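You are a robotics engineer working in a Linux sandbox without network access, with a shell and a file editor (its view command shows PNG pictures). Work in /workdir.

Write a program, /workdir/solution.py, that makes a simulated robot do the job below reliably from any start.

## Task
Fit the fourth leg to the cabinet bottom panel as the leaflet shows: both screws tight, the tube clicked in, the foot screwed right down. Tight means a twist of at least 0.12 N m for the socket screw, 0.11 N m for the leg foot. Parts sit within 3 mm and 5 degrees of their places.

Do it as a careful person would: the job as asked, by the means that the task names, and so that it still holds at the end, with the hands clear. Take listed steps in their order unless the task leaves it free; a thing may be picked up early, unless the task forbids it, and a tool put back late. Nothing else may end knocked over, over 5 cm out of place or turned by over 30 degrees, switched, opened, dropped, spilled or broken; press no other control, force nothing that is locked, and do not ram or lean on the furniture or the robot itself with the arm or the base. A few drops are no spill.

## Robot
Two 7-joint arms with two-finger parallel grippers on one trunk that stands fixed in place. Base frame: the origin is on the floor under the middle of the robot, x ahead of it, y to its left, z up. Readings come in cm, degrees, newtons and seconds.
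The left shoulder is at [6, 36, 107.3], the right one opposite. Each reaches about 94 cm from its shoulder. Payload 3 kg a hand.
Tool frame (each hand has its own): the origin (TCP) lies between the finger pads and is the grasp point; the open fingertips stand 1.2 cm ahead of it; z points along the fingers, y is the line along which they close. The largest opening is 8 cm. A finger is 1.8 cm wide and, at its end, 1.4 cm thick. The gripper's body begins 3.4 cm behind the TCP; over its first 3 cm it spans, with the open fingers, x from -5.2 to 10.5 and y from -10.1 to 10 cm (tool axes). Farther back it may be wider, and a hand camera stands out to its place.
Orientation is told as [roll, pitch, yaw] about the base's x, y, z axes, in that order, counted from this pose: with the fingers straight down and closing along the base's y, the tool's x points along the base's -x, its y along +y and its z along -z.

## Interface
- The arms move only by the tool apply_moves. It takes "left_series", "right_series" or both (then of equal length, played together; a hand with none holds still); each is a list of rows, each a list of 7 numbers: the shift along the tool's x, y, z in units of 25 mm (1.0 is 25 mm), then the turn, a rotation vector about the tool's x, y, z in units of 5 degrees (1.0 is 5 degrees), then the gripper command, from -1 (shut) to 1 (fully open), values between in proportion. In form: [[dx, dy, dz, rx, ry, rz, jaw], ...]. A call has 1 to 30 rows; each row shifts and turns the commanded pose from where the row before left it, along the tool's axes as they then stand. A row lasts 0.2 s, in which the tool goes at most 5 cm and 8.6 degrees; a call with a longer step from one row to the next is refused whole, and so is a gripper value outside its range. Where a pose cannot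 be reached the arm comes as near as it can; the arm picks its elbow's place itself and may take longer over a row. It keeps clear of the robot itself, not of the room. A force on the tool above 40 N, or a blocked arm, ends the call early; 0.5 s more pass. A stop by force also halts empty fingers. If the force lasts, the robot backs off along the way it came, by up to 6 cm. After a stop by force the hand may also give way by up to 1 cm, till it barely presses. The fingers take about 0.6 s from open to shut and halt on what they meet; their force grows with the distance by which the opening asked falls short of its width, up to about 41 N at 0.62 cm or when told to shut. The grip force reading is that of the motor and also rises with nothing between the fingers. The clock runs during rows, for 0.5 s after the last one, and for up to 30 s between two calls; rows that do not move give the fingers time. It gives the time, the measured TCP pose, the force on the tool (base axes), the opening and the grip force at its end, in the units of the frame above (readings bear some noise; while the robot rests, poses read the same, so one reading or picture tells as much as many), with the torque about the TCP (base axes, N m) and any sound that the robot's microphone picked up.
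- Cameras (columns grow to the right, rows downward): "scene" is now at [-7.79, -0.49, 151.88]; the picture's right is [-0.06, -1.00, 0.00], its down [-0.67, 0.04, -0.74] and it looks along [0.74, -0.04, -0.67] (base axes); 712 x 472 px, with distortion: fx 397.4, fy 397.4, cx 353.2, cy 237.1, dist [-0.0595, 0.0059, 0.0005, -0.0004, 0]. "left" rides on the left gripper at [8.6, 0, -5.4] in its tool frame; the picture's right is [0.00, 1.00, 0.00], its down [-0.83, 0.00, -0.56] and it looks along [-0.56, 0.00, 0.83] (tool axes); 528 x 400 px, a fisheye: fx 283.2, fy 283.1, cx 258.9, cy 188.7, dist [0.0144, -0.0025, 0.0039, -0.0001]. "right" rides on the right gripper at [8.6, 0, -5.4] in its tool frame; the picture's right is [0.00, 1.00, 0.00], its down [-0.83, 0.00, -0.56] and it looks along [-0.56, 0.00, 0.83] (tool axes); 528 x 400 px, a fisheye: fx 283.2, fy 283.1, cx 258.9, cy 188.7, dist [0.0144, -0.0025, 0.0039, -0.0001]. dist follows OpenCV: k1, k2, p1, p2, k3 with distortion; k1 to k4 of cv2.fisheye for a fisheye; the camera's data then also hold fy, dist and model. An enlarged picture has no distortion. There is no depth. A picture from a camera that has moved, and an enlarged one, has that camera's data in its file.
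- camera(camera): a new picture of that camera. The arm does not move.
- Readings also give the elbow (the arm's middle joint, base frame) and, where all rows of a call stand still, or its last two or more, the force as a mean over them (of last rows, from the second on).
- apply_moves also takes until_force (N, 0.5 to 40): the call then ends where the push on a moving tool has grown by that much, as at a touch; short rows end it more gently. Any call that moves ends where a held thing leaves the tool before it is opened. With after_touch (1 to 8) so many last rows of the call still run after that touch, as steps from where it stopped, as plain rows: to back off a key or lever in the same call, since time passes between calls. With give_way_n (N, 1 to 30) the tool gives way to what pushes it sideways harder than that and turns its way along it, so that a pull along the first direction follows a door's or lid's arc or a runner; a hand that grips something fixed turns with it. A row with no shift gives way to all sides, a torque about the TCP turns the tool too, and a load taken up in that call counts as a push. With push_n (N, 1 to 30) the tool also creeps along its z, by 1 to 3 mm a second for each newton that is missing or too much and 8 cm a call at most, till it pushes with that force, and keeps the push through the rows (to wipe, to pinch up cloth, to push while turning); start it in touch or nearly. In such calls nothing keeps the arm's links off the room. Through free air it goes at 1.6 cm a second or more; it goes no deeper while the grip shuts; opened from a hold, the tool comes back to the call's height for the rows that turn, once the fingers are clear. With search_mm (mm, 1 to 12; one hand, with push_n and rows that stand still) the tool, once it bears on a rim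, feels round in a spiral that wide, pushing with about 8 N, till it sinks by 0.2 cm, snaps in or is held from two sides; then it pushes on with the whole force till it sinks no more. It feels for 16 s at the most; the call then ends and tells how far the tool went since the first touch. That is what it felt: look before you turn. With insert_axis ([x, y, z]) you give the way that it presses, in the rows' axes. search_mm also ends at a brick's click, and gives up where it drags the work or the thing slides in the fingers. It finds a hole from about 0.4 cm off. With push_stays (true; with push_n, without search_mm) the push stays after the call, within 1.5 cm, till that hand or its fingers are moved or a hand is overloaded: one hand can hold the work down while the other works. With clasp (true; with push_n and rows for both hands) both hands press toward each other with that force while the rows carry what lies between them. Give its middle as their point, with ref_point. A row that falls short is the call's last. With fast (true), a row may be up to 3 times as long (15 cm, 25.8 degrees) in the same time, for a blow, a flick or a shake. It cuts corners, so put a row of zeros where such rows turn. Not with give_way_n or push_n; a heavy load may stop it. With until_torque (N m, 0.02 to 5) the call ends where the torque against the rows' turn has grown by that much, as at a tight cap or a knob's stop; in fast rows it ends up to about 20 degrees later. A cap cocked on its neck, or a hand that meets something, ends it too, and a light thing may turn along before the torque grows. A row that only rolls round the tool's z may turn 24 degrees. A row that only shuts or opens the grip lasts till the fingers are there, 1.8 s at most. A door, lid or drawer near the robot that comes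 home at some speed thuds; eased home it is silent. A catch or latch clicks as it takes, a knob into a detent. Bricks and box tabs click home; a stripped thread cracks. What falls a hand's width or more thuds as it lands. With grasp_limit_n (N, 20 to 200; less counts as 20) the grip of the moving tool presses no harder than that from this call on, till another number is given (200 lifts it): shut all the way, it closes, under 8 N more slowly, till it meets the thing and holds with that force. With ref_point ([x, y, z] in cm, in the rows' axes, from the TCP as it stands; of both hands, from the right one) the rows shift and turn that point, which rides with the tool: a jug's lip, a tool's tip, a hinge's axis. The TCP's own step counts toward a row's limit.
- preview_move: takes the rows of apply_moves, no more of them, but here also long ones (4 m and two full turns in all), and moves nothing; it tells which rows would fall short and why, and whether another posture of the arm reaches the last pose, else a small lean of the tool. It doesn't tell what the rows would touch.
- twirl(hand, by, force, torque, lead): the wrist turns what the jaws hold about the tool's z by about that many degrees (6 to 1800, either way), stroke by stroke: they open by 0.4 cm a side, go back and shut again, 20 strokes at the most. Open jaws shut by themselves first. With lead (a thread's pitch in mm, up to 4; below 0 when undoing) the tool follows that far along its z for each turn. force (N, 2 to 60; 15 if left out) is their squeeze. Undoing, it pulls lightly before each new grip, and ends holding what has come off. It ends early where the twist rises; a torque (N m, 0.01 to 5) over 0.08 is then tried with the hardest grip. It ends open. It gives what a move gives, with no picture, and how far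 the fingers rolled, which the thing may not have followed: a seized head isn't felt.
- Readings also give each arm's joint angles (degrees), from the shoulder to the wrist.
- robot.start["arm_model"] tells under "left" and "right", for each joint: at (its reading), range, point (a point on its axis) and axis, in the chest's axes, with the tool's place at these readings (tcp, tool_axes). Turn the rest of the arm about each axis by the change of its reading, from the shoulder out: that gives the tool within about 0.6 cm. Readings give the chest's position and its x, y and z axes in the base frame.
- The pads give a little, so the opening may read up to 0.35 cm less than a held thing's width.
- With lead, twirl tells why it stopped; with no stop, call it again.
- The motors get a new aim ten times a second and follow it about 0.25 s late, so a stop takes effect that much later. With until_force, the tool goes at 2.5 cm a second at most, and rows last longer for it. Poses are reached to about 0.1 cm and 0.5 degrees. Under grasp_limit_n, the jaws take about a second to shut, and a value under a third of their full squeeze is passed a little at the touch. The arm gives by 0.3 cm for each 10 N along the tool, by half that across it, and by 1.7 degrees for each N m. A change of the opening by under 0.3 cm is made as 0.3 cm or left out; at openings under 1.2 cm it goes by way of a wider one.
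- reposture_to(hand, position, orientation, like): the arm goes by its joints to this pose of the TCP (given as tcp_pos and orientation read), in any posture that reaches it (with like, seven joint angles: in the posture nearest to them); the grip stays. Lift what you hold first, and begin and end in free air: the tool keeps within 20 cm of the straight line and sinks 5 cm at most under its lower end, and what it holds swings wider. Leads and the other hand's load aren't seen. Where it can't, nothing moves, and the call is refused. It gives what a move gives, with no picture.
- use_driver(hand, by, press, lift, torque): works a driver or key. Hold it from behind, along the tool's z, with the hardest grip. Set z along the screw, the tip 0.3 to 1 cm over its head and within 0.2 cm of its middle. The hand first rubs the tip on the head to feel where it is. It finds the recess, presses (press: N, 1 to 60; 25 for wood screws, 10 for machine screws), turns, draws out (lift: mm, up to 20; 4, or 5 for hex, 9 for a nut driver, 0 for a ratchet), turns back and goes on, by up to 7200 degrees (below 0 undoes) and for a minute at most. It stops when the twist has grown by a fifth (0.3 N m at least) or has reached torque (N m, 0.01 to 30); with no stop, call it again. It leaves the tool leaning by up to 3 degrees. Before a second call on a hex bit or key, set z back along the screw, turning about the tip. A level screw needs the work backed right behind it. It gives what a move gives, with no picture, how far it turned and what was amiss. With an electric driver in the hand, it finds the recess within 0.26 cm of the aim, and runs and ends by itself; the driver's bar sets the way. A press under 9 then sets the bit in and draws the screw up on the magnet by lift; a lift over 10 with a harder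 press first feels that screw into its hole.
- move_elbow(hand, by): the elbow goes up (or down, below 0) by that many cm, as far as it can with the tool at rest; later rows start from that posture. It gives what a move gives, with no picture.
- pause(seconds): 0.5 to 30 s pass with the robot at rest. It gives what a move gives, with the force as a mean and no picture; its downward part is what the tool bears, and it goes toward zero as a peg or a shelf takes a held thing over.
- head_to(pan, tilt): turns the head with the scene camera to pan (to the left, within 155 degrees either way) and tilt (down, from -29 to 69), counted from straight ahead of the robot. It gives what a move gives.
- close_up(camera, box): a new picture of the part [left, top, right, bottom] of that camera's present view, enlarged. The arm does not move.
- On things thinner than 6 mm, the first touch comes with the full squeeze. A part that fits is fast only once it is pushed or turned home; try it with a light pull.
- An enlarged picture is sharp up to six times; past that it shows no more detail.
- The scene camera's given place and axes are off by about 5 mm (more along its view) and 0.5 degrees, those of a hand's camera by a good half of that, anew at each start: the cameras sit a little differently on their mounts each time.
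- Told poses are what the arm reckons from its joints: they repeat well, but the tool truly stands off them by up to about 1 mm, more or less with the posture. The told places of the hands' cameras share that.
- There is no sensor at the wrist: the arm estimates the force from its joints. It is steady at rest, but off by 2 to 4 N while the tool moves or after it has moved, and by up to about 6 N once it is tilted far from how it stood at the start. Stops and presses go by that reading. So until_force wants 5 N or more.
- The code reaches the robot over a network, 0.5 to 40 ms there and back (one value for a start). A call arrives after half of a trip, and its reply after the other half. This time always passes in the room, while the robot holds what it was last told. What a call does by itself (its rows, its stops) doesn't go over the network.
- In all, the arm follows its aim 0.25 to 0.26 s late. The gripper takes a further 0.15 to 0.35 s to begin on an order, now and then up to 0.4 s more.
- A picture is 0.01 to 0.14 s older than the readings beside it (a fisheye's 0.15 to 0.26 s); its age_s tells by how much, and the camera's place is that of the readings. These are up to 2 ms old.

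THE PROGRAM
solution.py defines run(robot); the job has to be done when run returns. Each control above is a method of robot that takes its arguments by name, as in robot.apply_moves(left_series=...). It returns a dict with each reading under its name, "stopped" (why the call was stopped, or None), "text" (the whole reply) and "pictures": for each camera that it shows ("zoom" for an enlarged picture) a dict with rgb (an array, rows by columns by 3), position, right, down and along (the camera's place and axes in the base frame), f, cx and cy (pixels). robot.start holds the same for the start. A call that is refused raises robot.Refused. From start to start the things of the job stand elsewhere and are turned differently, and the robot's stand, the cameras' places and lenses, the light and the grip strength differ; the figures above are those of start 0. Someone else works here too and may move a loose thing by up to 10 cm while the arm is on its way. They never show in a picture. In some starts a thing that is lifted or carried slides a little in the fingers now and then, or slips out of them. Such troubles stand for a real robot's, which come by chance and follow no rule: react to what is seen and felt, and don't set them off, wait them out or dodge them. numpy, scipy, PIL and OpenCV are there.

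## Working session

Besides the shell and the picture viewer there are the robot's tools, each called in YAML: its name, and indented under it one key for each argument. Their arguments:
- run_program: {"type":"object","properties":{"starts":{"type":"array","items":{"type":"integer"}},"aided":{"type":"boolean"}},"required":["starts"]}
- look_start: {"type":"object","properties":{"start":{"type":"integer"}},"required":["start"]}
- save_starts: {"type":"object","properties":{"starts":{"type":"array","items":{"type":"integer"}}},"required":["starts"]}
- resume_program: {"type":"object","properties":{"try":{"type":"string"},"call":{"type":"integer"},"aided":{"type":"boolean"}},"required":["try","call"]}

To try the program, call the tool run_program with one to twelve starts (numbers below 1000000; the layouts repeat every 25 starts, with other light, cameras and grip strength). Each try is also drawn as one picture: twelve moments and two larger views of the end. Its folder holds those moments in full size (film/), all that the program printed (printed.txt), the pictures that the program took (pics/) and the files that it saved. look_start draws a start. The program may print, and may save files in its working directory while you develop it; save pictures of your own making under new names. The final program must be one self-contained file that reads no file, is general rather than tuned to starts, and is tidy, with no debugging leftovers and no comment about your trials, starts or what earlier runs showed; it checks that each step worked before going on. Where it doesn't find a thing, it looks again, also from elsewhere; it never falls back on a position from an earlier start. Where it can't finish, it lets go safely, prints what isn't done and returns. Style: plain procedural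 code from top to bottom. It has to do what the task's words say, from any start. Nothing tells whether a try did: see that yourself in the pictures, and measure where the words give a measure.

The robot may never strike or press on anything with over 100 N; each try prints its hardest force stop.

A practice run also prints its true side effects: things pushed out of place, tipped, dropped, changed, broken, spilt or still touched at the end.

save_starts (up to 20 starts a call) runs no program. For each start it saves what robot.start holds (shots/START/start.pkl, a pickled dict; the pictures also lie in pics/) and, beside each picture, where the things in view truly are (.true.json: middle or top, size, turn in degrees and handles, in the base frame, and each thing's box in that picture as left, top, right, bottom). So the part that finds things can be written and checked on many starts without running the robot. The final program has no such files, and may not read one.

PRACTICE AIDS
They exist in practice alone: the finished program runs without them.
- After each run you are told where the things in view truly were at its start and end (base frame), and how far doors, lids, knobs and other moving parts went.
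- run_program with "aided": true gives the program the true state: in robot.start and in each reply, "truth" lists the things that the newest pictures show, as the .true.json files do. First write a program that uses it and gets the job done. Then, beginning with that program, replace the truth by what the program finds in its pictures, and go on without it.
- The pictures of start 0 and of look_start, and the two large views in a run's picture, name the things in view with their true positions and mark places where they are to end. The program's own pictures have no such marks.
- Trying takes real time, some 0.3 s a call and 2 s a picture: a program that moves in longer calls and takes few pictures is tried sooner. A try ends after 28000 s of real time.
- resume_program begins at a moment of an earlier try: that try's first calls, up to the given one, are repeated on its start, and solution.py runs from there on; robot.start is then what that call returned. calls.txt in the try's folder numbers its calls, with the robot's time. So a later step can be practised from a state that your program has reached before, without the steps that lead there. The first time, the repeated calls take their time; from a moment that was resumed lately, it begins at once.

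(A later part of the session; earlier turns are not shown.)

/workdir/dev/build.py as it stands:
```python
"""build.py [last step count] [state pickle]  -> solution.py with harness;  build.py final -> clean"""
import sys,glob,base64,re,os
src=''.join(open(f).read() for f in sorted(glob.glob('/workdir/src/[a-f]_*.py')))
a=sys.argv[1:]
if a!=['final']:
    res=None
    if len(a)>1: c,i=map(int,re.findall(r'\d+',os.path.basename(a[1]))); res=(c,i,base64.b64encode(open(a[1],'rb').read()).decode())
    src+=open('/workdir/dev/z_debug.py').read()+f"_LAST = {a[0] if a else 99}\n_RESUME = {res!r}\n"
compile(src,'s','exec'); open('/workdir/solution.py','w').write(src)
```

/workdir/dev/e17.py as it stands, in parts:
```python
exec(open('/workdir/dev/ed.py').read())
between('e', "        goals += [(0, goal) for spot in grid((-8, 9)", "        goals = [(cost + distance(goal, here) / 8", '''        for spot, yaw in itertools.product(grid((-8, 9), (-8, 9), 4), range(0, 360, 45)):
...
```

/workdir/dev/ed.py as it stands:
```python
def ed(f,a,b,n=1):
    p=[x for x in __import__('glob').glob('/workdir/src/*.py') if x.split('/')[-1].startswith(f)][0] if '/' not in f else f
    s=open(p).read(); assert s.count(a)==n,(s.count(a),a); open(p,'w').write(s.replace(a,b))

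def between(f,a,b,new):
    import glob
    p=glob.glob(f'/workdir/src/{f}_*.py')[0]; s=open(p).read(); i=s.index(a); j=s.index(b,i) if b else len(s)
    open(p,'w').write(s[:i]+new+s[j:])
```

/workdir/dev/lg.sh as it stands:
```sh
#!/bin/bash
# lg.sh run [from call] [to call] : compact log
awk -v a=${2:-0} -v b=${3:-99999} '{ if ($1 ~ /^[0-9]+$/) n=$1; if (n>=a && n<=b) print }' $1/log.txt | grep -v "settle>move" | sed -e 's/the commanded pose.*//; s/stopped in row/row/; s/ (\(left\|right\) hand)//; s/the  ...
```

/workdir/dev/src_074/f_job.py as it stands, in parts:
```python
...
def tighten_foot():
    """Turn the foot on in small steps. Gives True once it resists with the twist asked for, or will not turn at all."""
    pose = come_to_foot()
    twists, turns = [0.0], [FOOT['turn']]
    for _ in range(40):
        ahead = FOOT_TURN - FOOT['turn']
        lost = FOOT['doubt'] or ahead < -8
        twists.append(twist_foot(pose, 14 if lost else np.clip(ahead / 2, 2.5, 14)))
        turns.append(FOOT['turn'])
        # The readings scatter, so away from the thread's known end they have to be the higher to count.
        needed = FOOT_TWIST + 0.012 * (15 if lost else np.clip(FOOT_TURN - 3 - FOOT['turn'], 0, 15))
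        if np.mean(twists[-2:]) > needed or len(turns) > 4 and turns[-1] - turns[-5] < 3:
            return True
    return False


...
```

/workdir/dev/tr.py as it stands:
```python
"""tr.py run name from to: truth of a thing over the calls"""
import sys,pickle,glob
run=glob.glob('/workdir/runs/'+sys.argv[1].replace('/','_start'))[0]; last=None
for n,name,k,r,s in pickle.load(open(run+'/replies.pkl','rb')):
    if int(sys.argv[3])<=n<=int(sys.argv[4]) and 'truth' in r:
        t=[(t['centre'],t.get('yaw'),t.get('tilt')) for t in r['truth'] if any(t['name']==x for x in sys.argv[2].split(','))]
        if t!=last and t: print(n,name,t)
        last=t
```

```bash
cd /workdir; W=150 dev/lg.sh runs/074_start243 335 580 | grep -v "outline share\|set_opening\|twist_foot>move\|close_up\|twist_foot L" | cut -c1-150 | awk '/# twist/{printf "%s,%s,%s ",$3,$4,$5; next}{print}' | head -90; python3 dev/tr.py 074/243 "leg foot" 335 580 | cut -c1-70 | awk 'NR%4==0' | head -40
```

```text
335 t464 fetch>take>lift_off L [66.83 4.92 81.9 ] [ 0 0 -30] F[ 0 -1 -2] w5.08 j[-17 17 45 -12]
337 t466 sight_seat>go_to_any>travel L [77.53 5.77 90.87] [ 0 0 -30] F[ 0 0 -1] w5.08 j[-17 15 67 -13]
 # seat [73.16 8.28 75.89] -99.89 socket err [-0.04 0.08 0.04] tilt 0.0/0 yaw 0.1
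341 t468 show_load>go_to_any>travel L [81.14 20.25 83.17] [ 0 0 -30] F[ 0 -1 -1] w5.08 j[-18 18 59 -26]
 # load [-0.15 0.02 3.93] [ 0.02 -0. -1. ] foot err [ 0.03 0.07 -0.04] tilt 1.2/0 yaw 2.1
345 t472 lower_into>go_over>travel L [73.09 8.41 90.18] [ 0 1 -29] F[ 1 1 -2] w5.08 j[-20 16 59 -15]
347 t475 set_foot>lower_into>move L [73.1 8.3 87.5] [ 0 2 -29] F[ 1 1 -1] w5.08 j[-19 16 58 -15]
#STEP screw the foot down call 348
350 t529 screw_foot twirl L [73.15 8.42 86.61] [ 1 0 -109] F[ 1 -1 1] w6.51 j[ 13 -12 53 -81] |fingers rolled: 800.0
351 t569 screw_foot twirl L [73.1 8.37 86.15] [ 1 1 -152] F[ 1 0 -2] w6.51 j[ 24 -22 53 -118] |fingers rolled: 582.0
14.0,-0.160,1395.7 14.0,-0.070,1409.9 13.5,0.040,1423.5 6.8,-0.040,1430.5 3.2,0.030,1433.2 2.5,-0.110,1435.6 2.5,0.090,1438.5 2.5,0.060,1440.4 2.5,0.000,1442.9 2.5,0.010,1444.9 2.5,0.030,1447.5 14.0,0.000,1461.8 14.0,0.040,1476.4 14.0,0.020,1490.7 14.0,0.040,1504.5 14.0,-0.160,1519.2 14.0,0.040,1533.1 14.0,0.030,1546.6 14.0,0.010,1561.1 14.0,0.020,1575.7 14.0,-0.030,1589.8 14.0,0.000,1594.8 14.0,-0.070,1600.5 14.0,0.050,1603.1 14.0,-0.060,1603.6 14.0,-0.090,1604.3 14.0,-0.080,1605.2 14.0,-0.030,1606.8 14.0,-0.050,1607.5 14.0,-0.040,1608.6 14.0,-0.050,1609.2 14.0,-0.040,1610.1 14.0,-0.060,1610.9 14.0,-0.080,1611.7 14.0,-0.120,1612.9 14.0,-0.060,1613.7 14.0,-0.070,1614.5 14.0,-0.060,1615.4 14.0,0.010,1616.6 14.0,-0.030,1617.3  #! Trouble: the foot is not screwed right down
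515 t823 recover>move L [73.15 8.33 91.07] [ 0 0 -110] F[ 1 0 -2] w5.9 j[ 19 -15 58 -80]
517 t827 survey>park>travel L [ 39.99 54.91 103.95] [ 0 0 -110] F[ 0 -1 -2] w5.9 j[ -3 -2 56 -138]
520 t833 sight_seat>go_to_any>travel L [71.88 3.66 86.61] [ 0 0 -105] F[ 0 0 -1] w7.39 j[ 22 -20 57 -68]
 # seat [73.21 8.28 75.89] -99.98 socket err [0.01 0.08 0.04] tilt 0.0/0 yaw 0.0
524 t835 come_to_foot>go_to_any>travel L [73.16 8.29 91.94] [ 0 0 -105] F[ 1 0 -2] w7.39 j[ 23 -18 60 -73]
529 t839 screw_foot>feel_foot>move L [73.2 8.35 89.68] [ 0 0 -105] F[ 0 1 -1] w7.39 j[ 23 -19 58 -73]
531 t845 feel_foot>touch_down>move L [73.24 8.28 87.44] [ 0 0 -105] F[-1 0 0] w0.0 j[ 22 -20 56 -72] |stopped: row 11: TOUCH; 
532 t847 feel_foot>touch_down>move L [73.24 8.28 87.44] [ 0 0 -105] F[-1 0 -1] w0.0 j[ 22 -20 56 -72] |stopped: row 6: TOUCH; 
533 t848 screw_foot>feel_foot>move L [73.21 8.29 89.73] [ 0 0 -105] F[ 0 0 -1] w0.0 j[ 23 -19 58 -73]
 # shown 1442 count 1617
14.0,-0.090,1443.0 14.0,-0.090,1443.9 14.0,-0.110,1445.0 14.0,-0.010,1446.9 14.0,-0.100,1447.3 14.0,-0.050,1448.5 14.0,-0.020,1449.2 14.0,-0.070,1449.9 572 t893 screw_foot>feel_foot>move L [73.22 8.36 89.73] [ 0 0 -92] F[ 1 0 -2] w7.39 j[ 20 -16 57 -61]
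574 t899 feel_foot>touch_down>move L [73.2 8.26 87.45] [ 0 0 -92] F[ 2 -1 0] w0.0 j[ 20 -17 55 -60] |stopped: row 11: TOUCH; 
575 t901 feel_foot>touch_down>move L [73.21 8.3 87.45] [ 0 0 -92] F[2 0 0] w0.0 j[ 20 -17 55 -60] |stopped: row 7: TOUCH; 
576 t902 screw_foot>feel_foot>move L [73.18 8.33 89.7 ] [ 0 0 -92] F[ 1 -1 -2] w0.0 j[ 20 -16 57 -60]
 # shown 1430 count 1450
#STEP put the parts block back call 577
#STEP put the panel back call 577
#STEP put the screwdriver back call 577
579 t907 park>travel L [ 39.89 54.86 103.98] [ 0 0 -91] F[ 1 -1 -2] w7.37 j[ 0 0 56 -121]
 #! The leg is fitted.
341 apply_moves [([81.2, 20.2, 81.3], 117.0, 0)]
347 apply_moves [([73.1, 8.3, 85.6], 118.0, 1)]
356 apply_moves [([73.1, 8.3, 84.3], 176.0, 0)]
369 apply_moves [([73.2, 8.3, 84.3], 127.0, 0)]
385 apply_moves [([73.2, 8.3, 84.3], 117.0, 0)]
397 apply_moves [([73.2, 8.3, 84.3], 109.0, 0)]
413 apply_moves [([73.2, 8.3, 84.2], 52.0, 0)]
426 apply_moves [([73.2, 8.3, 84.2], 9.0, 0)]
437 apply_moves [([73.2, 8.3, 84.2], -34.0, 0)]
453 apply_moves [([73.2, 8.3, 84.2], -46.0, 0)]
505 apply_moves [([73.2, 8.3, 84.2], -46.0, 0)]
556 apply_moves [([73.2, 8.3, 84.2], -46.0, 0)]
```

```bash
cd /workdir; python3 - <<'E'
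exec(open('/workdir/dev/ed.py').read())
ed('f','turns[-1] - turns[-5] < 3:','turns[-1] - turns[-5] < 5:')
E
python3 dev/build.py 99
```

```text
(no output)
```

run_program:
  starts: [247,248,249,250,251,252,253,254,255,256,257,259]
  aided: true

```text
start 247: the program ran to its end; ended at 673 s after 394 calls; force stops 0; side effects: none; picture: runs/075_start247/film.png
truly, at the start (base frame, cm): cabinet bottom panel middle [83.5, 24.1, 80.1], turned -95.0 degrees; leg socket middle [70.1, -8.4, 77.8], turned -95.0 degrees; socket screw middle [78.3, -11.3, 77.2], turned 87.0 degrees; socket screw middle [78.1, -16.3, 77.2], turned 87.0 degrees; leg tube middle [77.2, -32.1, 75.7], turned -21.0 degrees; leg foot middle [60.1, -21.8, 76.0], turned -133.0 degrees; cross screwdriver middle [60.5, 27.8, 75.5], turned -98.0 degrees; leg parts block middle [69.6, -14.4, 75.5], turned -95.0 degrees; electric cross screwdriver middle [89.4, -14.0, 89.9], turned -90.0 degrees; screw block middle [78.2, -13.8, 75.5], turned -93.0 degrees; way bar (green end pushed in: it drives in; red: o middle [88.9, -14.0, 84.8], slid to 0.5 (shut -0.5, open 0.5)
truly, at the end (base frame, cm): cabinet bottom panel middle [83.6, 24.1, 80.1], turned -95.0 degrees; leg socket middle [73.6, 13.0, 76.7], turned -95.0 degrees; socket screw middle [73.3, 9.6, 75.7], turned 143.0 degrees; socket screw middle [73.8, 16.2, 75.7], turned -168.0 degrees; leg tube middle [73.6, 13.0, 80.2], turned -55.0 degrees; leg foot middle [73.6, 13.0, 84.2], turned -120.0 degrees; cross screwdriver middle [60.5, 27.8, 75.5], turned -98.0 degrees
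truly, parts that move: way bar (green end pushed in: it drives in; red: o slides from -5 (shut) to 5 (open) mm: 5 at the start, 5 to 5 on the way, 5 at the end; electric cross screwdriver shaft turns from 0 (shut) to 360 (open) degrees: 0 at the start, -4749.6 to 0 on the way, -4749.6 at the end
[394] The leg is fitted.

start 248: the program ran to its end; ended at 676 s after 401 calls; force stops 0; side effects: none; picture: runs/075_start248/film.png
truly, at the start (base frame, cm): cabinet bottom panel middle [82.0, 18.2, 80.1], turned -85.0 degrees; leg socket middle [69.0, -16.0, 77.8], turned -90.0 degrees; socket screw middle [76.8, -7.4, 77.2], turned 107.0 degrees; socket screw middle [78.3, -12.2, 77.2], turned 107.0 degrees; leg tube middle [78.8, -24.5, 75.7], turned -146.0 degrees; leg foot middle [60.7, -30.3, 76.0], turned -143.0 degrees; cross screwdriver middle [60.1, 28.7, 75.5], turned -95.0 degrees; leg parts block middle [69.0, -22.0, 75.5], turned -90.0 degrees; screw block middle [77.5, -9.8, 75.5], turned -73.0 degrees; electric cross screwdriver middle [89.4, -19.0, 89.9], turned -90.0 degrees; way bar (green end pushed in: it drives in; red: o middle [88.9, -19.0, 84.8], slid to 0.5 (shut -0.5, open 0.5)
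truly, at the end (base frame, cm): cabinet bottom panel middle [81.9, 18.2, 80.1], turned -85.0 degrees; leg socket middle [73.9, 5.5, 76.7], turned -85.0 degrees; socket screw middle [74.2, 2.2, 75.7], turned 155.0 degrees; socket screw middle [73.7, 8.8, 75.7], turned 153.0 degrees; leg tube middle [73.9, 5.5, 80.2], turned -93.0 degrees; leg foot middle [73.9, 5.5, 84.2], turned -102.0 degrees; cross screwdriver middle [60.1, 28.7, 75.5], turned -95.0 degrees
truly, parts that move: way bar (green end pushed in: it drives in; red: o slides from -5 (shut) to 5 (open) mm: 5 at the start, 5 to 5 on the way, 5 at the end; electric cross screwdriver shaft turns from 0 (shut) to 360 (open) degrees: 0 at the start, -5439.4 to 0 on the way, -5439.4 at the end
[316] Trouble: the right hand did not get hold of the foot
[401] The leg is fitted.

start 249: the program ran to its end; ended at 724 s after 434 calls; force stops 0; side effects: none; picture: runs/075_start249/film.png
truly, at the start (base frame, cm): cabinet bottom panel middle [83.5, 20.3, 80.1], turned -80.0 degrees; leg socket middle [64.4, -14.2, 77.8], turned -76.0 degrees; socket screw middle [76.8, -5.5, 77.2], turned 79.0 degrees; socket screw middle [75.9, -10.4, 77.2], turned 79.0 degrees; leg tube middle [88.8, -32.9, 75.7], turned -37.0 degrees; leg foot middle [65.2, -34.4, 76.0], turned -151.0 degrees; cross screwdriver middle [59.4, 29.7, 75.5], turned -94.0 degrees; leg parts block middle [65.9, -20.0, 75.5], turned -76.0 degrees
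truly, at the end (base frame, cm): cabinet bottom panel middle [83.4, 20.1, 80.1], turned -80.0 degrees; leg socket middle [76.7, 6.7, 76.7], turned -80.0 degrees; socket screw middle [77.3, 3.5, 75.7], turned -176.0 degrees; socket screw middle [76.1, 10.0, 75.7], turned -175.0 degrees; leg tube middle [76.7, 6.7, 80.2], turned -170.0 degrees; leg foot middle [76.7, 6.7, 84.2], turned -166.0 degrees; cross screwdriver middle [59.4, 29.7, 75.5], turned -94.0 degrees
truly, parts that move: way bar (green end pushed in: it drives in; red: o slides from -5 (shut) to 5 (open) mm: 5 at the start, 5 to 5 on the way, 5 at the end; electric cross screwdriver shaft turns from 0 (shut) to 360 (open) degrees: 0 at the start, -5216.2 to 0 on the way, -5216.2 at the end
[434] The leg is fitted.

start 250: the program ran to its end; ended at 743 s after 470 calls; force stops 0; side effects: none; picture: runs/075_start250/film.png
truly, at the start (base frame, cm): cabinet bottom panel middle [84.4, 20.9, 80.1], turned -82.0 degrees; leg socket middle [64.5, -19.5, 77.8], turned -91.0 degrees; socket screw middle [73.1, -15.9, 77.2], turned 121.0 degrees; socket screw middle [75.7, -20.2, 77.2], turned 121.0 degrees; leg tube middle [88.7, -39.9, 75.7], turned 27.0 degrees; leg foot middle [64.4, -39.0, 75.9], turned -167.0 degrees; leg parts block middle [64.5, -25.5, 75.5], turned -91.0 degrees; electric cross screwdriver middle [89.4, -24.0, 89.9], turned -90.0 degrees; cross screwdriver middle [63.6, 10.7, 75.5], turned -87.0 degrees; screw block middle [74.4, -18.1, 75.5], turned -59.0 degrees; way bar (green end pushed in: it drives in; red: o middle [88.9, -24.0, 84.8], slid to 0.5 (shut -0.5, open 0.5); electric cross screwdriver shaft middle [89.5, -24.0, 79.5], turned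 to 0.0 degrees (shut 0.0, open 360.0); tool block middle [89.5, -24.0, 77.5], turned -90.0 degrees
truly, at the end (base frame, cm): cabinet bottom panel middle [84.1, 20.8, 80.1], turned -82.0 degrees; leg socket middle [77.0, 7.6, 76.7], turned -81.0 degrees; socket screw middle [77.5, 4.4, 75.7], turned 157.0 degrees; socket screw middle [76.5, 10.9, 75.7], turned 152.0 degrees; leg tube middle [77.0, 7.6, 80.2], turned -70.0 degrees; leg foot middle [77.0, 7.6, 84.2], turned -99.0 degrees
truly, parts that move: way bar (green end pushed in: it drives in; red: o slides from -5 (shut) to 5 (open) mm: 5 at the start, 5 to 5 on the way, 5 at the end; electric cross screwdriver shaft turns from 0 (shut) to 360 (open) degrees: 0 at the start, -5056.4 to 0 on the way, -5056.4 at the end
[353] Trouble: the left hand did not get hold of the foot
[470] The leg is fitted.

start 251: the program ran to its end; ended at 1147 s after 791 calls; force stops 0; side effects: none; picture: runs/075_start251/film.png
truly, at the start (base frame, cm): cabinet bottom panel middle [80.4, 17.1, 80.1], turned -91.0 degrees; leg socket middle [66.2, -14.6, 77.8], turned -95.0 degrees; socket screw middle [78.2, -16.0, 77.2], turned 65.0 degrees; socket screw middle [76.2, -20.5, 77.2], turned 65.0 degrees; leg tube middle [90.0, -36.8, 75.7], turned 115.0 degrees; leg foot middle [75.0, -36.9, 76.0], turned -101.0 degrees; cross screwdriver middle [59.4, 25.7, 75.5], turned -85.0 degrees
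truly, at the end (base frame, cm): cabinet bottom panel middle [80.4, 17.3, 80.1], turned -92.0 degrees; leg socket middle [71.1, 5.6, 76.7], turned -92.0 degrees; socket screw middle [71.2, 8.9, 75.7], turned -34.0 degrees; socket screw middle [71.0, 2.3, 75.7], turned -44.0 degrees; leg tube middle [71.1, 5.6, 80.2], turned -15.0 degrees; leg foot middle [71.1, 5.6, 84.2], turned -112.0 degrees; cross screwdriver middle [59.4, 25.7, 75.5], turned -85.0 degrees
truly, parts that move: way bar (green end pushed in: it drives in; red: o slides from -5 (shut) to 5 (open) mm: 5 at the start, 5 to 5 on the way, 5 at the end; electric cross screwdriver shaft turns from 0 (shut) to 360 (open) degrees: 0 at the start, -5026.6 to 0 on the way, -5026.6 at the end
[99] Trouble: the screw slipped out of the left hand
[244] Trouble: the screw slipped out of the left hand
[314] Trouble: the screw slipped out of the left hand
[548] Trouble: the right hand did not get hold of the driver
[564] Trouble: the driver had to be pushed into the open
[584] Trouble: the left hand did not get hold of the driver
[598] Trouble: the driver had to be pushed into the open
[650] Trouble: the tube has been moved
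[791] The leg is fitted.

start 252: the program ran to its end; ended at 773 s after 462 calls; force stops 0; side effects: none; picture: runs/075_start252/film.png
truly, at the start (base frame, cm): cabinet bottom panel middle [84.5, 25.4, 80.1], turned 92.0 degrees; leg socket middle [70.3, -22.9, 77.8], turned -91.0 degrees; socket screw middle [70.2, -6.0, 77.2], turned 75.0 degrees; socket screw middle [68.9, -10.8, 77.2], turned 75.0 degrees; leg tube middle [79.9, -19.9, 75.7], turned -36.0 degrees; leg foot middle [61.9, -32.6, 76.0], turned -15.0 degrees; cross screwdriver middle [63.5, 11.4, 75.5], turned -99.0 degrees; screw block middle [69.5, -8.4, 75.5], turned -105.0 degrees; electric cross screwdriver middle [89.4, -24.0, 89.9], turned -90.0 degrees; leg parts block middle [70.2, -28.9, 75.5], turned -91.0 degrees; way bar (green end pushed in: it drives in; red: o middle [88.9, -24.0, 84.8], slid to 0.5 (shut -0.5, open 0.5); electric cross screwdriver shaft middle [89.5, -24.0, 79.5], turned to 0.0 degrees (shut 0.0, open 360.0)
truly, at the end (base frame, cm): cabinet bottom panel middle [84.2, 25.4, 80.1], turned 92.0 degrees; leg socket middle [92.7, 37.7, 76.7], turned -88.0 degrees; socket screw middle [92.6, 41.1, 75.7], turned 151.0 degrees; socket screw middle [92.8, 34.5, 75.7], turned 151.0 degrees; leg tube middle [92.7, 37.7, 80.2], turned 21.0 degrees; leg foot middle [92.7, 37.7, 84.2], turned -30.0 degrees
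truly, parts that move: way bar (green end pushed in: it drives in; red: o slides from -5 (shut) to 5 (open) mm: 5 at the start, 5 to 5 on the way, 5 at the end; electric cross screwdriver shaft turns from 0 (shut) to 360 (open) degrees: 0 at the start, -4956.3 to 0 on the way, -4956.3 at the end
[293] Trouble: the right hand did not get hold of the tube
[462] The leg is fitted.

start 253: the program ran to its end; ended at 682 s after 439 calls; force stops 0; side effects: none; picture: runs/075_start253/film.png
truly, at the start (base frame, cm): cabinet bottom panel middle [84.3, 28.1, 80.1], turned -79.0 degrees; leg socket middle [68.2, -6.1, 77.8], turned -88.0 degrees; socket screw middle [78.6, 2.3, 77.2], turned 81.0 degrees; socket screw middle [77.8, -2.6, 77.2], turned 81.0 degrees; leg tube middle [76.7, -30.9, 75.7], turned 144.0 degrees; leg foot middle [59.1, -22.8, 76.0], turned -114.0 degrees; leg parts block middle [68.4, -12.1, 75.5], turned -88.0 degrees; cross screwdriver middle [61.1, 25.4, 75.5], turned -99.0 degrees; electric cross screwdriver middle [89.4, -14.0, 89.9], turned -90.0 degrees; way bar (green end pushed in: it drives in; red: o middle [88.9, -14.0, 84.8], slid to 0.5 (shut -0.5, open 0.5); screw block middle [78.2, -0.2, 75.5], turned -99.0 degrees; electric cross screwdriver shaft middle [89.5, -14.0, 79.5], turned to 0.0 degrees (shut 0.0, open 360.0); tool block middle [89.5, -14.0, 77.5], turned -90.0 degrees
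truly, at the end (base frame, cm): cabinet bottom panel middle [84.3, 28.1, 80.1], turned -79.0 degrees; leg socket middle [77.7, 14.7, 76.7], turned -79.0 degrees; socket screw middle [78.3, 11.4, 75.7], turned 136.0 degrees; socket screw middle [77.1, 17.9, 75.7], turned 136.0 degrees; leg tube middle [77.7, 14.7, 80.2], turned -128.0 degrees; leg foot middle [77.7, 14.7, 84.2], turned -106.0 degrees
truly, parts that move: way bar (green end pushed in: it drives in; red: o slides from -5 (shut) to 5 (open) mm: 5 at the start, 5 to 5 on the way, 5 at the end; electric cross screwdriver shaft turns from 0 (shut) to 360 (open) degrees: 0 at the start, -4950 to 0 on the way, -4950 at the end
[153] Trouble: the screw block slipped out of the right hand
[337] Trouble: the foot slipped out of the right hand
[356] Trouble: the right hand did not get hold of the foot
[439] The leg is fitted.

start 254: the program ran to its end; ended at 741 s after 437 calls; force stops 0; side effects: none; picture: runs/075_start254/film.png
truly, at the start (base frame, cm): cabinet bottom panel middle [84.6, 28.5, 80.1], turned -83.0 degrees; leg socket middle [68.3, -10.3, 77.8], turned -89.0 degrees; socket screw middle [77.4, -0.2, 77.2], turned 87.0 degrees; socket screw middle [77.2, -5.2, 77.2], turned 87.0 degrees; leg tube middle [85.7, -25.8, 75.7], turned -127.0 degrees; leg foot middle [59.5, -24.4, 76.0], turned -19.0 degrees; leg parts block middle [68.4, -16.3, 75.5], turned -89.0 degrees; electric cross screwdriver middle [89.4, -14.0, 89.9], turned -90.0 degrees; way bar (green end pushed in: it drives in; red: o middle [88.9, -14.0, 84.8], slid to 0.5 (shut -0.5, open 0.5); screw block middle [77.3, -2.7, 75.5], turned -93.0 degrees; cross screwdriver middle [62.1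, 17.7, 75.5], turned -84.0 degrees; electric cross screwdriver shaft middle [89.5, -14.0, 79.5], turned to 0.0 degrees (shut 0.0, open 360.0); tool block middle [89.5, -14.0, 77.5], turned -90.0 degrees
truly, at the end (base frame, cm): cabinet bottom panel middle [84.7, 28.5, 80.1], turned -83.0 degrees; leg socket middle [77.2, 15.5, 76.7], turned -83.0 degrees; socket screw middle [77.7, 12.2, 75.7], turned 137.0 degrees; socket screw middle [76.9, 18.8, 75.7], turned 157.0 degrees; leg tube middle [77.2, 15.5, 80.2], turned -167.0 degrees; leg foot middle [77.2, 15.5, 84.2], turned -17.0 degrees
truly, parts that move: way bar (green end pushed in: it drives in; red: o slides from -5 (shut) to 5 (open) mm: 5 at the start, 5 to 5 on the way, 5 at the end; electric cross screwdriver shaft turns from 0 (shut) to 360 (open) degrees: 0 at the start, -7830.4 to 0 on the way, -7830.4 at the end
[294] Trouble: the tube slipped out of the right hand
[437] The leg is fitted.

start 255: the program ran to its end; ended at 643 s after 397 calls; force stops 0; side effects: none; picture: runs/075_start255/film.png
truly, at the start (base frame, cm): cabinet bottom panel middle [83.3, 30.8, 80.1], turned -93.0 degrees; leg socket middle [68.1, -6.0, 77.8], turned -98.0 degrees; socket screw middle [76.9, -5.0, 77.2], turned 116.0 degrees; socket screw middle [79.0, -9.5, 77.2], turned 116.0 degrees; leg tube middle [80.1, -23.1, 75.7], turned 156.0 degrees; leg foot middle [67.6, -26.8, 76.0], turned 48.0 degrees; electric cross screwdriver middle [89.4, -14.0, 89.9], turned -90.0 degrees; leg parts block middle [67.3, -11.9, 75.5], turned -98.0 degrees; way bar (green end pushed in: it drives in; red: o middle [88.9, -14.0, 84.8], slid to 0.5 (shut -0.5, open 0.5); screw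 block middle [78.0, -7.2, 75.5], turned -64.0 degrees; electric cross screwdriver shaft middle [89.5, -14.0, 79.5], turned to 0.0 degrees (shut 0.0, open 360.0); tool block middle [89.5, -14.0, 77.5], turned -90.0 degrees; cross screwdriver middle [62.7, 31.4, 75.5], turned -95.0 degrees
truly, at the end (base frame, cm): cabinet bottom panel middle [83.4, 30.8, 80.1], turned -93.0 degrees; leg socket middle [73.8, 19.3, 76.7], turned -93.0 degrees; socket screw middle [73.7, 16.0, 75.7], turned 119.0 degrees; socket screw middle [74.0, 22.6, 75.7], turned 121.0 degrees; leg tube middle [73.8, 19.3, 80.2], turned -82.0 degrees; leg foot middle [73.8, 19.3, 84.2], turned 61.0 degrees; cross screwdriver middle [62.7, 31.4, 75.5], turned -95.0 degrees
truly, parts that move: way bar (green end pushed in: it drives in; red: o slides from -5 (shut) to 5 (open) mm: 5 at the start, 5 to 5 on the way, 5 at the end; electric cross screwdriver shaft turns from 0 (shut) to 360 (open) degrees: 0 at the start, -5039.3 to 0 on the way, -5039.3 at the end
[397] The leg is fitted.

start 256: the program ran to its end; ended at 622 s after 377 calls; force stops 0; side effects: none; picture: runs/075_start256/film.png
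truly, at the start (base frame, cm): cabinet bottom panel middle [82.6, 27.8, 80.1], turned -93.0 degrees; leg socket middle [67.7, -5.8, 77.8], turned -86.0 degrees; socket screw middle [78.1, 0.7, 77.2], turned 78.0 degrees; socket screw middle [77.1, -4.2, 77.2], turned 78.0 degrees; leg tube middle [81.3, -19.5, 75.7], turned -110.0 degrees; leg foot middle [60.0, -18.1, 76.0], turned -94.0 degrees; leg parts block middle [68.1, -11.8, 75.5], turned -86.0 degrees; electric cross screwdriver middle [89.4, -9.0, 89.9], turned -90.0 degrees; way bar (green end pushed in: it drives in; red: o middle [88.9, -9.0, 84.8], slid to 0.5 (shut -0.5, open 0.5); screw block middle [77.6, -1.7, 75.5], turned -102.0 degrees; electric cross screwdriver shaft middle [89.5, -9.0, 79.5], turned to 0.0 degrees (shut 0.0, open 360.0); tool block middle [89.5, -9.0, 77.5], turned -90.0 degrees; cross screwdriver middle [60.8, 42.8, 75.5], turned -101.0 degrees
truly, at the end (base frame, cm): cabinet bottom panel middle [82.7, 27.8, 80.1], turned -92.0 degrees; leg socket middle [73.2, 16.2, 76.7], turned -93.0 degrees; leg tube middle [73.2, 16.2, 80.2], turned -95.0 degrees; leg foot middle [73.2, 16.2, 84.2], turned -94.0 degrees; cross screwdriver middle [60.8, 42.8, 75.5], turned -101.0 degrees
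truly, parts that move: way bar (green end pushed in: it drives in; red: o slides from -5 (shut) to 5 (open) mm: 5 at the start, 5 to 5 on the way, 5 at the end; electric cross screwdriver shaft turns from 0 (shut) to 360 (open) degrees: 0 at the start, -4939.5 to 0 on the way, -4939.3 at the end
[377] The leg is fitted.

start 257: the program ran to its end; ended at 706 s after 403 calls; force stops 0; side effects: none; picture: runs/075_start257/film.png
truly, at the start (base frame, cm): cabinet bottom panel middle [83.2, 34.4, 80.1], turned -94.0 degrees; leg socket middle [64.3, 2.2, 77.8], turned -75.0 degrees; socket screw middle [80.8, 6.6, 77.2], turned 66.0 degrees; socket screw middle [78.8, 2.1, 77.2], turned 66.0 degrees; leg tube middle [80.6, -8.2, 75.7], turned -63.0 degrees; leg foot middle [65.7, -18.0, 75.8], turned 180.0 degrees; leg parts block middle [65.8, -3.6, 75.5], turned -75.0 degrees; electric cross screwdriver middle [89.4, -4.0, 89.9], turned -90.0 degrees; cross screwdriver middle [62.2, 43.6, 75.5], turned -81.0 degrees; way bar (green end pushed in: it drives in; red: o middle [88.9, -4.0, 84.8], slid to 0.5 (shut -0.5, open 0.5); screw block middle [79.8, 4.4, 75.5], turned -114.0 degrees; electric cross screwdriver shaft middle [89.5, -4.0, 79.5], turned to 0.0 degrees (shut 0.0, open 360.0); tool block middle [89.5, -4.0, 77.5], turned -90.0 degrees
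truly, at the end (base frame, cm): cabinet bottom panel middle [83.2, 34.4, 80.1], turned -94.0 degrees; leg socket middle [73.4, 23.1, 76.7], turned -94.0 degrees; socket screw middle [73.6, 26.4, 75.7], turned -18.0 degrees; leg tube middle [73.4, 23.1, 80.2], turned -75.0 degrees; leg foot middle [73.4, 23.1, 84.2], turned -137.0 degrees; cross screwdriver middle [62.2, 43.6, 75.5], turned -81.0 degrees
truly, parts that move: way bar (green end pushed in: it drives in; red: o slides from -5 (shut) to 5 (open) mm: 5 at the start, 5 to 5 on the way, 5 at the end; electric cross screwdriver shaft turns from 0 (shut) to 360 (open) degrees: 0 at the start, -4785.5 to 0 on the way, -4785.3 at the end
[403] The leg is fitted.

start 259: the program ran to its end; ended at 988 s after 582 calls; force stops 0; side effects: none; picture: runs/075_start259/film.png
truly, at the start (base frame, cm): cabinet bottom panel middle [82.6, 17.6, 80.1], turned 82.0 degrees; leg socket middle [72.5, -11.8, 77.8], turned -100.0 degrees; socket screw middle [81.1, -7.4, 77.2], turned 87.0 degrees; socket screw middle [80.8, -12.4, 77.2], turned 87.0 degrees; leg tube middle [77.9, -22.0, 75.7], turned -53.0 degrees; leg foot middle [60.4, -17.6, 76.0], turned 50.0 degrees; cross screwdriver middle [60.9, 28.4, 75.5], turned -98.0 degrees; leg parts block middle [71.4, -17.7, 75.5], turned -100.0 degrees; electric cross screwdriver middle [89.4, -14.0, 89.9], turned -90.0 degrees; way bar (green end pushed in: it drives in; red: o middle [88.9, -14.0, 84.8], slid to 0.5 (shut -0.5, open 0.5); screw block middle [80.9, -9.9, 75.5], turned -93.0 degrees; electric cross screwdriver shaft middle [89.5, -14.0, 79.5], turned to 0.0 degrees (shut 0.0, open 360.0)
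truly, at the end (base frame, cm): cabinet bottom panel middle [82.4, 18.0, 80.1], turned 83.0 degrees; leg socket middle [92.9, 28.8, 76.7], turned -98.0 degrees; socket screw middle [93.3, 32.1, 75.7], turned 76.0 degrees; socket screw middle [92.5, 25.5, 75.7], turned 113.0 degrees; leg tube middle [92.9, 28.8, 80.2], turned -59.0 degrees; leg foot middle [92.9, 28.8, 84.2], turned 106.0 degrees; cross screwdriver middle [59.9, 28.4, 75.5], turned -98.0 degrees
truly, parts that move: way bar (green end pushed in: it drives in; red: o slides from -5 (shut) to 5 (open) mm: 5 at the start, 5 to 5 on the way, 5 at the end; electric cross screwdriver shaft turns from 0 (shut) to 360 (open) degrees: 0 at the start, -4856.1 to 0 on the way, -4856.1 at the end
[108] Trouble: the screw block slipped out of the right hand
[336] Trouble: the tube slipped out of the right hand
[419] Trouble: the foot slipped out of the left hand
[447] Trouble: the right hand did not get hold of the foot
[560] Trouble: the screwdriver slipped out of the left hand
[582] The leg is fitted.
```

```bash
cd /workdir; W=160 dev/lg.sh runs/075_start251 520 640 | grep -v "outline share\|look close_up\|park" | cut -c1-170 | head -90; python3 dev/tr.py 075/251 "electric cross screwdriver" 520 791
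```

```text
520 t605 show_load>go_to_any>travel L [80.23 18.55 99.21] [ 0 0 -90] F[-2 2 -5] w4.18 j[ 0 0 73 -77]
521 t609 feel_length>touch_down>move L [80.29 18.59 95.77] [ 0 0 -90] F[-1 1 -4] w4.18 j[ 0 0 69 -77] |stopped: row 15: TOUCH; 
522 t610 feel_length>touch_down>move L [80.31 18.58 95.77] [ 0 0 -90] F[ 0 1 -3] w4.18 j[ 0 0 69 -77] |stopped: row 6: TOUCH; 
523 t611 show_load>feel_length>move L [80.26 18.59 99.22] [ 0 0 -90] F[-2 1 -4] w4.18 j[ 0 0 73 -77]
 # length [ 0.22 -0. 19.8 ]
 # tip contrast 0.086 [array([0.06, 0.03, 0.1 ])]
 # load [ 0.24 -0. 19.8 ] [-0.01 0. -1. ] driver err [-0.04 0.03 -4.3 ] tilt 0.5/0 yaw -89.7
527 t614 drive_screws>go_over>travel L [ 71.1 2.03 100.38] [ 0 -1 -92] F[-4 1 -4] w4.18 j[ 4 -2 68 -63]
529 t640 drive_screws use_driver L [71.04 2.27 96.32] [ 1 -1 -89] F[-2 1 -6] w4.18 j[ 4 -2 62 -61] |stopped: the twist has grown |heard: click
530 t642 drive_screws>move L [ 71.02 2.26 100.42] [ 1 -1 -89] F[-2 1 -6] w4.18 j[ 4 -2 67 -61]
#STEP put the driver back call 530
532 t644 show_load>go_to_any>travel L [80.3 18.54 99.24] [ 0 0 -90] F[-2 -2 -4] w4.18 j[ 2 -2 73 -76]
533 t647 feel_length>touch_down>move L [80.27 18.52 95.74] [ 0 0 -90] F[-1 1 -4] w4.18 j[ 2 -2 68 -76] |stopped: row 15: TOUCH; 
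534 t649 feel_length>touch_down>move L [80.29 18.51 95.74] [ 0 0 -90] F[-1 1 -3] w4.18 j[ 2 -2 68 -76] |stopped: row 6: TOUCH; 
535 t650 show_load>feel_length>move L [80.27 18.56 99.22] [ 0 0 -90] F[-1 0 -5] w4.18 j[ 2 -2 73 -76]
 # length [ 0.24 -0. 19.8 ]
 # tip contrast 0.083 [array([0.08, 0.1 , 0.01])]
 # load [ 0.28 -0.02 19.8 ] [-0.01 0. -1. ] driver err [-0.03 0.04 -4.39] tilt 0.8/0 yaw -89.8
539 t653 return_driver>hand_over>travel L [77.51 19.3 99.52] [ 0 -12 -115] F[-2 0 -5] w4.18 j[ 12 4 72 -105]
543 t659 return_driver>hand_over>reposture reposture_to R [ 61.97 -14.02 108. ] [ 0 -52 25] F[ 0 -1 0] w7.99 j[ -2 -42 -15 33]
545 t661 return_driver>hand_over>travel R [74.49 12.47 99.08] [ 0 -50 65] F[-1 0 -2] w7.99 j[ 67 -55 23 -14]
547 t663 hand_over>grip>move R [75.38 14.47 97.26] [ 0 -50 65] F[-2 -1 -2] w7.99 j[ 66 -54 23 -16] |stopped: row 1: the held thing left the tool; 
548 t664 hand_over>grip>move R [74.59 12.83 98.8 ] [ 0 -50 65] F[-1 0 -1] w7.99 j[ 66 -55 23 -14]
 #! Trouble: the right hand did not get hold of the driver
 # after []
556 t680 inspect>go_to_any>travel L [78.88 24.08 96.08] [ 0 0 -105] F[-2 1 -2] w0.0 j[ 9 -6 64 -93]
 # seen driver err [-1.8 -3.82 -0.05] tilt 90.0/90 yaw 89.7
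559 t692 carry>push_out>set_opening L [78.88 24.1 96.08] [ 0 0 -105] F[-2 0 -2] w0.0 j[ 9 -6 64 -93]
561 t696 carry>push_out>travel L [81.38 19.35 82.9 ] [0 0 0] F[-2 -1 -2] w0.0 j[-8 8 59 10]
562 t699 carry>push_out>move L [81.27 19.39 77.96] [0 0 0] F[-2 1 0] w0.0 j[-7 8 56 9]
563 t701 carry>push_out>move L [81.38 23.36 77.94] [0 0 0] F[-3 -2 2] w0.0 j[-7 8 54 6]
564 t702 carry>push_out>move L [81.35 23.31 82.87] [0 0 0] F[-1 0 -2] w0.0 j[-7 8 57 6]
 #! Trouble: the driver had to be pushed into the open
565 t703 recover>move L [81.32 23.29 87.82] [0 0 0] F[-2 0 -2] w0.0 j[-8 7 61 6]
 # after []
570 t712 inspect>go_to_any>travel L [78.81 26.77 95.97] [0 0 0] F[-3 1 -1] w0.0 j[-8 6 64 5]
 # seen driver err [-2.35 -3.81 -0.05] tilt 90.0/90 yaw 88.5
574 t720 lift>take>travel L [82.84 36.76 83.43] [ 0 38 102] F[-2 1 2] w7.99 j[-6 50 62 68]
 # seen driver err [-2.15 -3.65 -0.05] tilt 90.0/90 yaw -89.6
578 t722 lift>take>travel L [82.55 36.89 83.46] [ 0 38 105] F[-2 0 0] w7.99 j[-6 51 60 68]
581 t726 take>grip>move L [83.55 33.4 78.91] [ 0 38 104] F[-1 1 1] w7.99 j[-4 52 57 69] |stopped: row 7: TOUCH; 
582 t728 take>grip>set_opening L [83.59 33.43 78.94] [ 0 38 104] F[-3 1 -1] w4.96 j[-4 52 57 69]
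583 t729 take>grip>set_opening L [83.59 33.43 78.93] [ 0 38 104] F[-3 1 -1] w7.99 j[-4 52 57 69]
584 t730 take>grip>move L [82.83 36.3 82.8 ] [ 0 38 104] F[-2 0 0] w7.99 j[-5 51 60 69]
 #! Trouble: the left hand did not get hold of the driver
585 t732 recover>move L [82.83 36.32 87.73] [ 0 38 104] F[-1 1 -2] w7.99 j[-6 49 62 71]
 # after []
590 t739 inspect>go_to_any>travel L [82. 23.79 95.64] [ 0 0 60] F[-2 -1 -1] w7.99 j[-5 4 70 68]
 # seen driver err [-0.21 -4.59 -0.05] tilt 90.0/90 yaw 89.1
593 t748 carry>push_out>set_opening L [82.01 23.68 95.7 ] [ 0 0 60] F[-1 -1 -2] w0.0 j[-4 4 70 68]
595 t752 carry>push_out>travel L [83.4 10.92 82.88] [ 0 -15 -75] F[-1 1 -1] w0.0 j[ 24 -11 55 -58]
596 t755 carry>push_out>move L [83.47 10.74 77.89] [ 0 -15 -74] F[-3 1 -1] w0.0 j[ 24 -11 53 -58]
597 t758 carry>push_out>move L [83.37 17.81 77.99] [ 0 -15 -75] F[-1 -1 0] w0.0 j[ 24 -11 49 -63]
598 t759 carry>push_out>move L [83.32 17.91 82.87] [ 0 -15 -75] F[-3 -1 -2] w0.0 j[ 24 -10 51 -62]
 #! Trouble: the driver had to be pushed into the open
599 t761 recover>move L [83.42 17.85 87.93] [ 0 -15 -75] F[-2 0 -2] w0.0 j[ 25 -10 55 -62]
 # after []
605 t770 inspect>go_to_any>travel L [82.1 29.19 95.9 ] [ 0 0 -76] F[-2 0 -1] w0.0 j[-13 10 70 -75]
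 # seen driver err [-0.21 -4.28 -0.05] tilt 90.0/90 yaw -89.7
609 t780 lift>take>travel L [84.01 37.08 84.58] [ 0 0 86] F[-2 -1 -1] w7.99 j[-34 34 66 72]
 # seen driver err [-0.29 -4.22 -0.05] tilt 90.0/90 yaw -89.6
613 t782 lift>take>travel L [84.05 37.18 84.61] [ 0 0 86] F[-3 -1 -1] w7.99 j[-34 34 66 72]
615 t785 take>grip>move L [84.03 37.16 78.66] [ 0 0 86] F[-1 -1 -1] w7.99 j[-32 34 62 73]
616 t787 take>grip>set_opening L [84.03 37.12 78.67] [ 0 0 85] F[-1 0 -3] w4.18 j[-32 34 62 72]
617 t788 take>lift_off>move L [84.02 37.15 82.58] [ 0 0 85] F[-3 0 -5] w4.18 j[-35 35 65 72]
619 t794 set_down>go_over>travel L [60.25 -6.81 79.01] [ 0 0 -90] F[-2 0 -6] w4.18 j[ -3 4 41 -54]
620 t796 carry>set_down>move L [60.05 -6.76 76.81] [ 0 0 -90] F[-2 1 -5] w4.18 j[ -4 5 39 -55] |stopped: row 8: TOUCH; 
621 t797 set_down>release>set_opening L [60.05 -6.77 76.82] [ 0 0 -90] F[-2 1 -3] w7.99 j[ -4 5 39 -55]
622 t798 set_down>release>move L [60.11 -6.8 82.77] [ 0 0 -90] F[-3 1 -1] w7.99 j[ -4 4 45 -54]
626 t808 take_anyhow>take>travel R [60.02 -5.63 82.33] [ 0 28 -90] F[0 0 0] w7.99 j[30 26 21 88]
 # seen driver err [-0.03 4.63 -0.05] tilt 90.0/90 yaw -89.8
630 t810 take_anyhow>take>travel R [60.1 -5.4 82.34] [ 0 28 -89] F[ 0 0 -1] w7.99 j[30 25 21 88]
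632 t812 take>grip>move R [60.14 -2.64 77.03] [ 0 28 -90] F[-1 0 0] w7.99 j[28 24 16 88]
633 t814 take>grip>set_opening R [60.13 -2.57 77.04] [ 0 28 -90] F[ 0 -1 -1] w4.22 j[28 24 16 88]
634 t815 take>lift_off>move R [60.18 -2.63 80.96] [ 0 28 -90] F[-1 0 -5] w4.22 j[29 24 19 91]
636 t819 return_driver>go>travel R [ 88.29 -18.94 98.3 ] [ 0 -62 1] F[ 2 0 -2] w4.18 j[-25 -99 -3 118]
639 t824 return_driver>touch_down>move R [ 88.23 -19.06 94.16] [ -1 -62 1] F[ 2 0 -3] w4.18 j[ 16 -120 14 113] |stopped: row 17: TOUCH; 
640 t828 return_driver>touch_down>move R [ 88.4 -19.12 92.84] [ 0 -62 0] F[ 1 -1 -3] w4.18 j[ 24 -124 18 111]
520 apply_moves [([80.2, 18.7, 94.6], 0.0, 0)]
521 apply_moves [([80.3, 18.7, 91.2], 0.0, 0)]
523 apply_moves [([80.3, 18.7, 94.6], 0.0, 0)]
527 apply_moves [([71.1, 2.1, 95.8], -2.0, 0)]
528 apply_moves [([71.2, 2.1, 94.0], -1.0, 0)]
529 use_driver [([71.1, 2.3, 91.8], 1.0, 1)]
530 apply_moves [([71.0, 2.3, 95.9], 1.0, 1)]
532 apply_moves [([80.3, 18.7, 94.7], 0.0, 0)]
533 apply_moves [([80.3, 18.7, 91.2], 0.0, 0)]
535 apply_moves [([80.3, 18.7, 94.7], 0.0, 0)]
539 apply_moves [([77.2, 18.6, 95.0], -25.0, 12)]
540 apply_moves [([77.3, 18.4, 95.0], -25.0, 12)]
541 apply_moves [([77.1, 18.5, 95.0], -25.0, 12)]
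542 apply_moves [([77.3, 18.4, 95.1], -25.0, 12)]
543 reposture_to [([77.3, 18.4, 95.0], -25.0, 12)]
546 apply_moves [([77.7, 19.2, 90.9], -25.0, 12)]
547 apply_moves [([82.0, 28.2, 78.0], -26.0, 90)]
556 apply_moves [([82.0, 28.2, 78.0], -26.0, 90)]
563 apply_moves [([82.2, 30.5, 78.0], -30.0, 90)]
564 apply_moves [([82.2, 30.6, 78.0], -31.0, 90)]
570 apply_moves [([82.2, 30.6, 78.0], -31.0, 90)]
581 apply_moves [([82.2, 30.5, 78.0], -31.0, 90)]
582 apply_moves [([83.5, 28.3, 78.0], -2.0, 90)]
590 apply_moves [([83.5, 28.3, 78.0], -2.0, 90)]
597 apply_moves [([83.7, 33.8, 78.0], -4.0, 90)]
598 apply_moves [([83.7, 33.8, 78.0], -5.0, 90)]
605 apply_moves [([83.7, 33.8, 78.0], -5.0, 90)]
617 apply_moves [([83.7, 33.9, 81.9], -5.0, 90)]
618 preview_move [([83.7, 33.8, 81.9], -5.0, 90)]
619 apply_moves [([60.2, -3.5, 78.3], -180.0, 90)]
620 apply_moves [([60.1, -3.4, 76.1], 180.0, 90)]
621 apply_moves [([60.1, -3.5, 76.1], 180.0, 90)]
626 apply_moves [([60.1, -3.5, 76.1], 180.0, 90)]
634 apply_moves [([60.2, -3.5, 80.0], 180.0, 90)]
636 apply_moves [([89.2, -18.9, 99.2], -90.0, 0)]
637 apply_moves [([89.3, -18.9, 99.1], -90.0, 0)]
638 apply_moves [([89.3, -19.0, 99.1], -90.0, 0)]
639 apply_moves [([89.2, -19.0, 95.1], -90.0, 0)]
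640 apply_moves [([89.3, -19.1, 93.8], -90.0, 0)]
641 apply_moves [([89.3, -19.0, 89.9], -90.0, 0)]
642 apply_moves [([89.2, -19.0, 89.9], -90.0, 0)]
648 apply_moves [([89.2, -19.0, 89.9], -90.0, 0)]
656 apply_moves [([89.2, -19.0, 89.9], -90.0, 0)]
710 apply_moves [([89.2, -19.0, 89.9], -90.0, 0)]
731 apply_moves [([89.2, -19.0, 89.9], -90.0, 0)]
```

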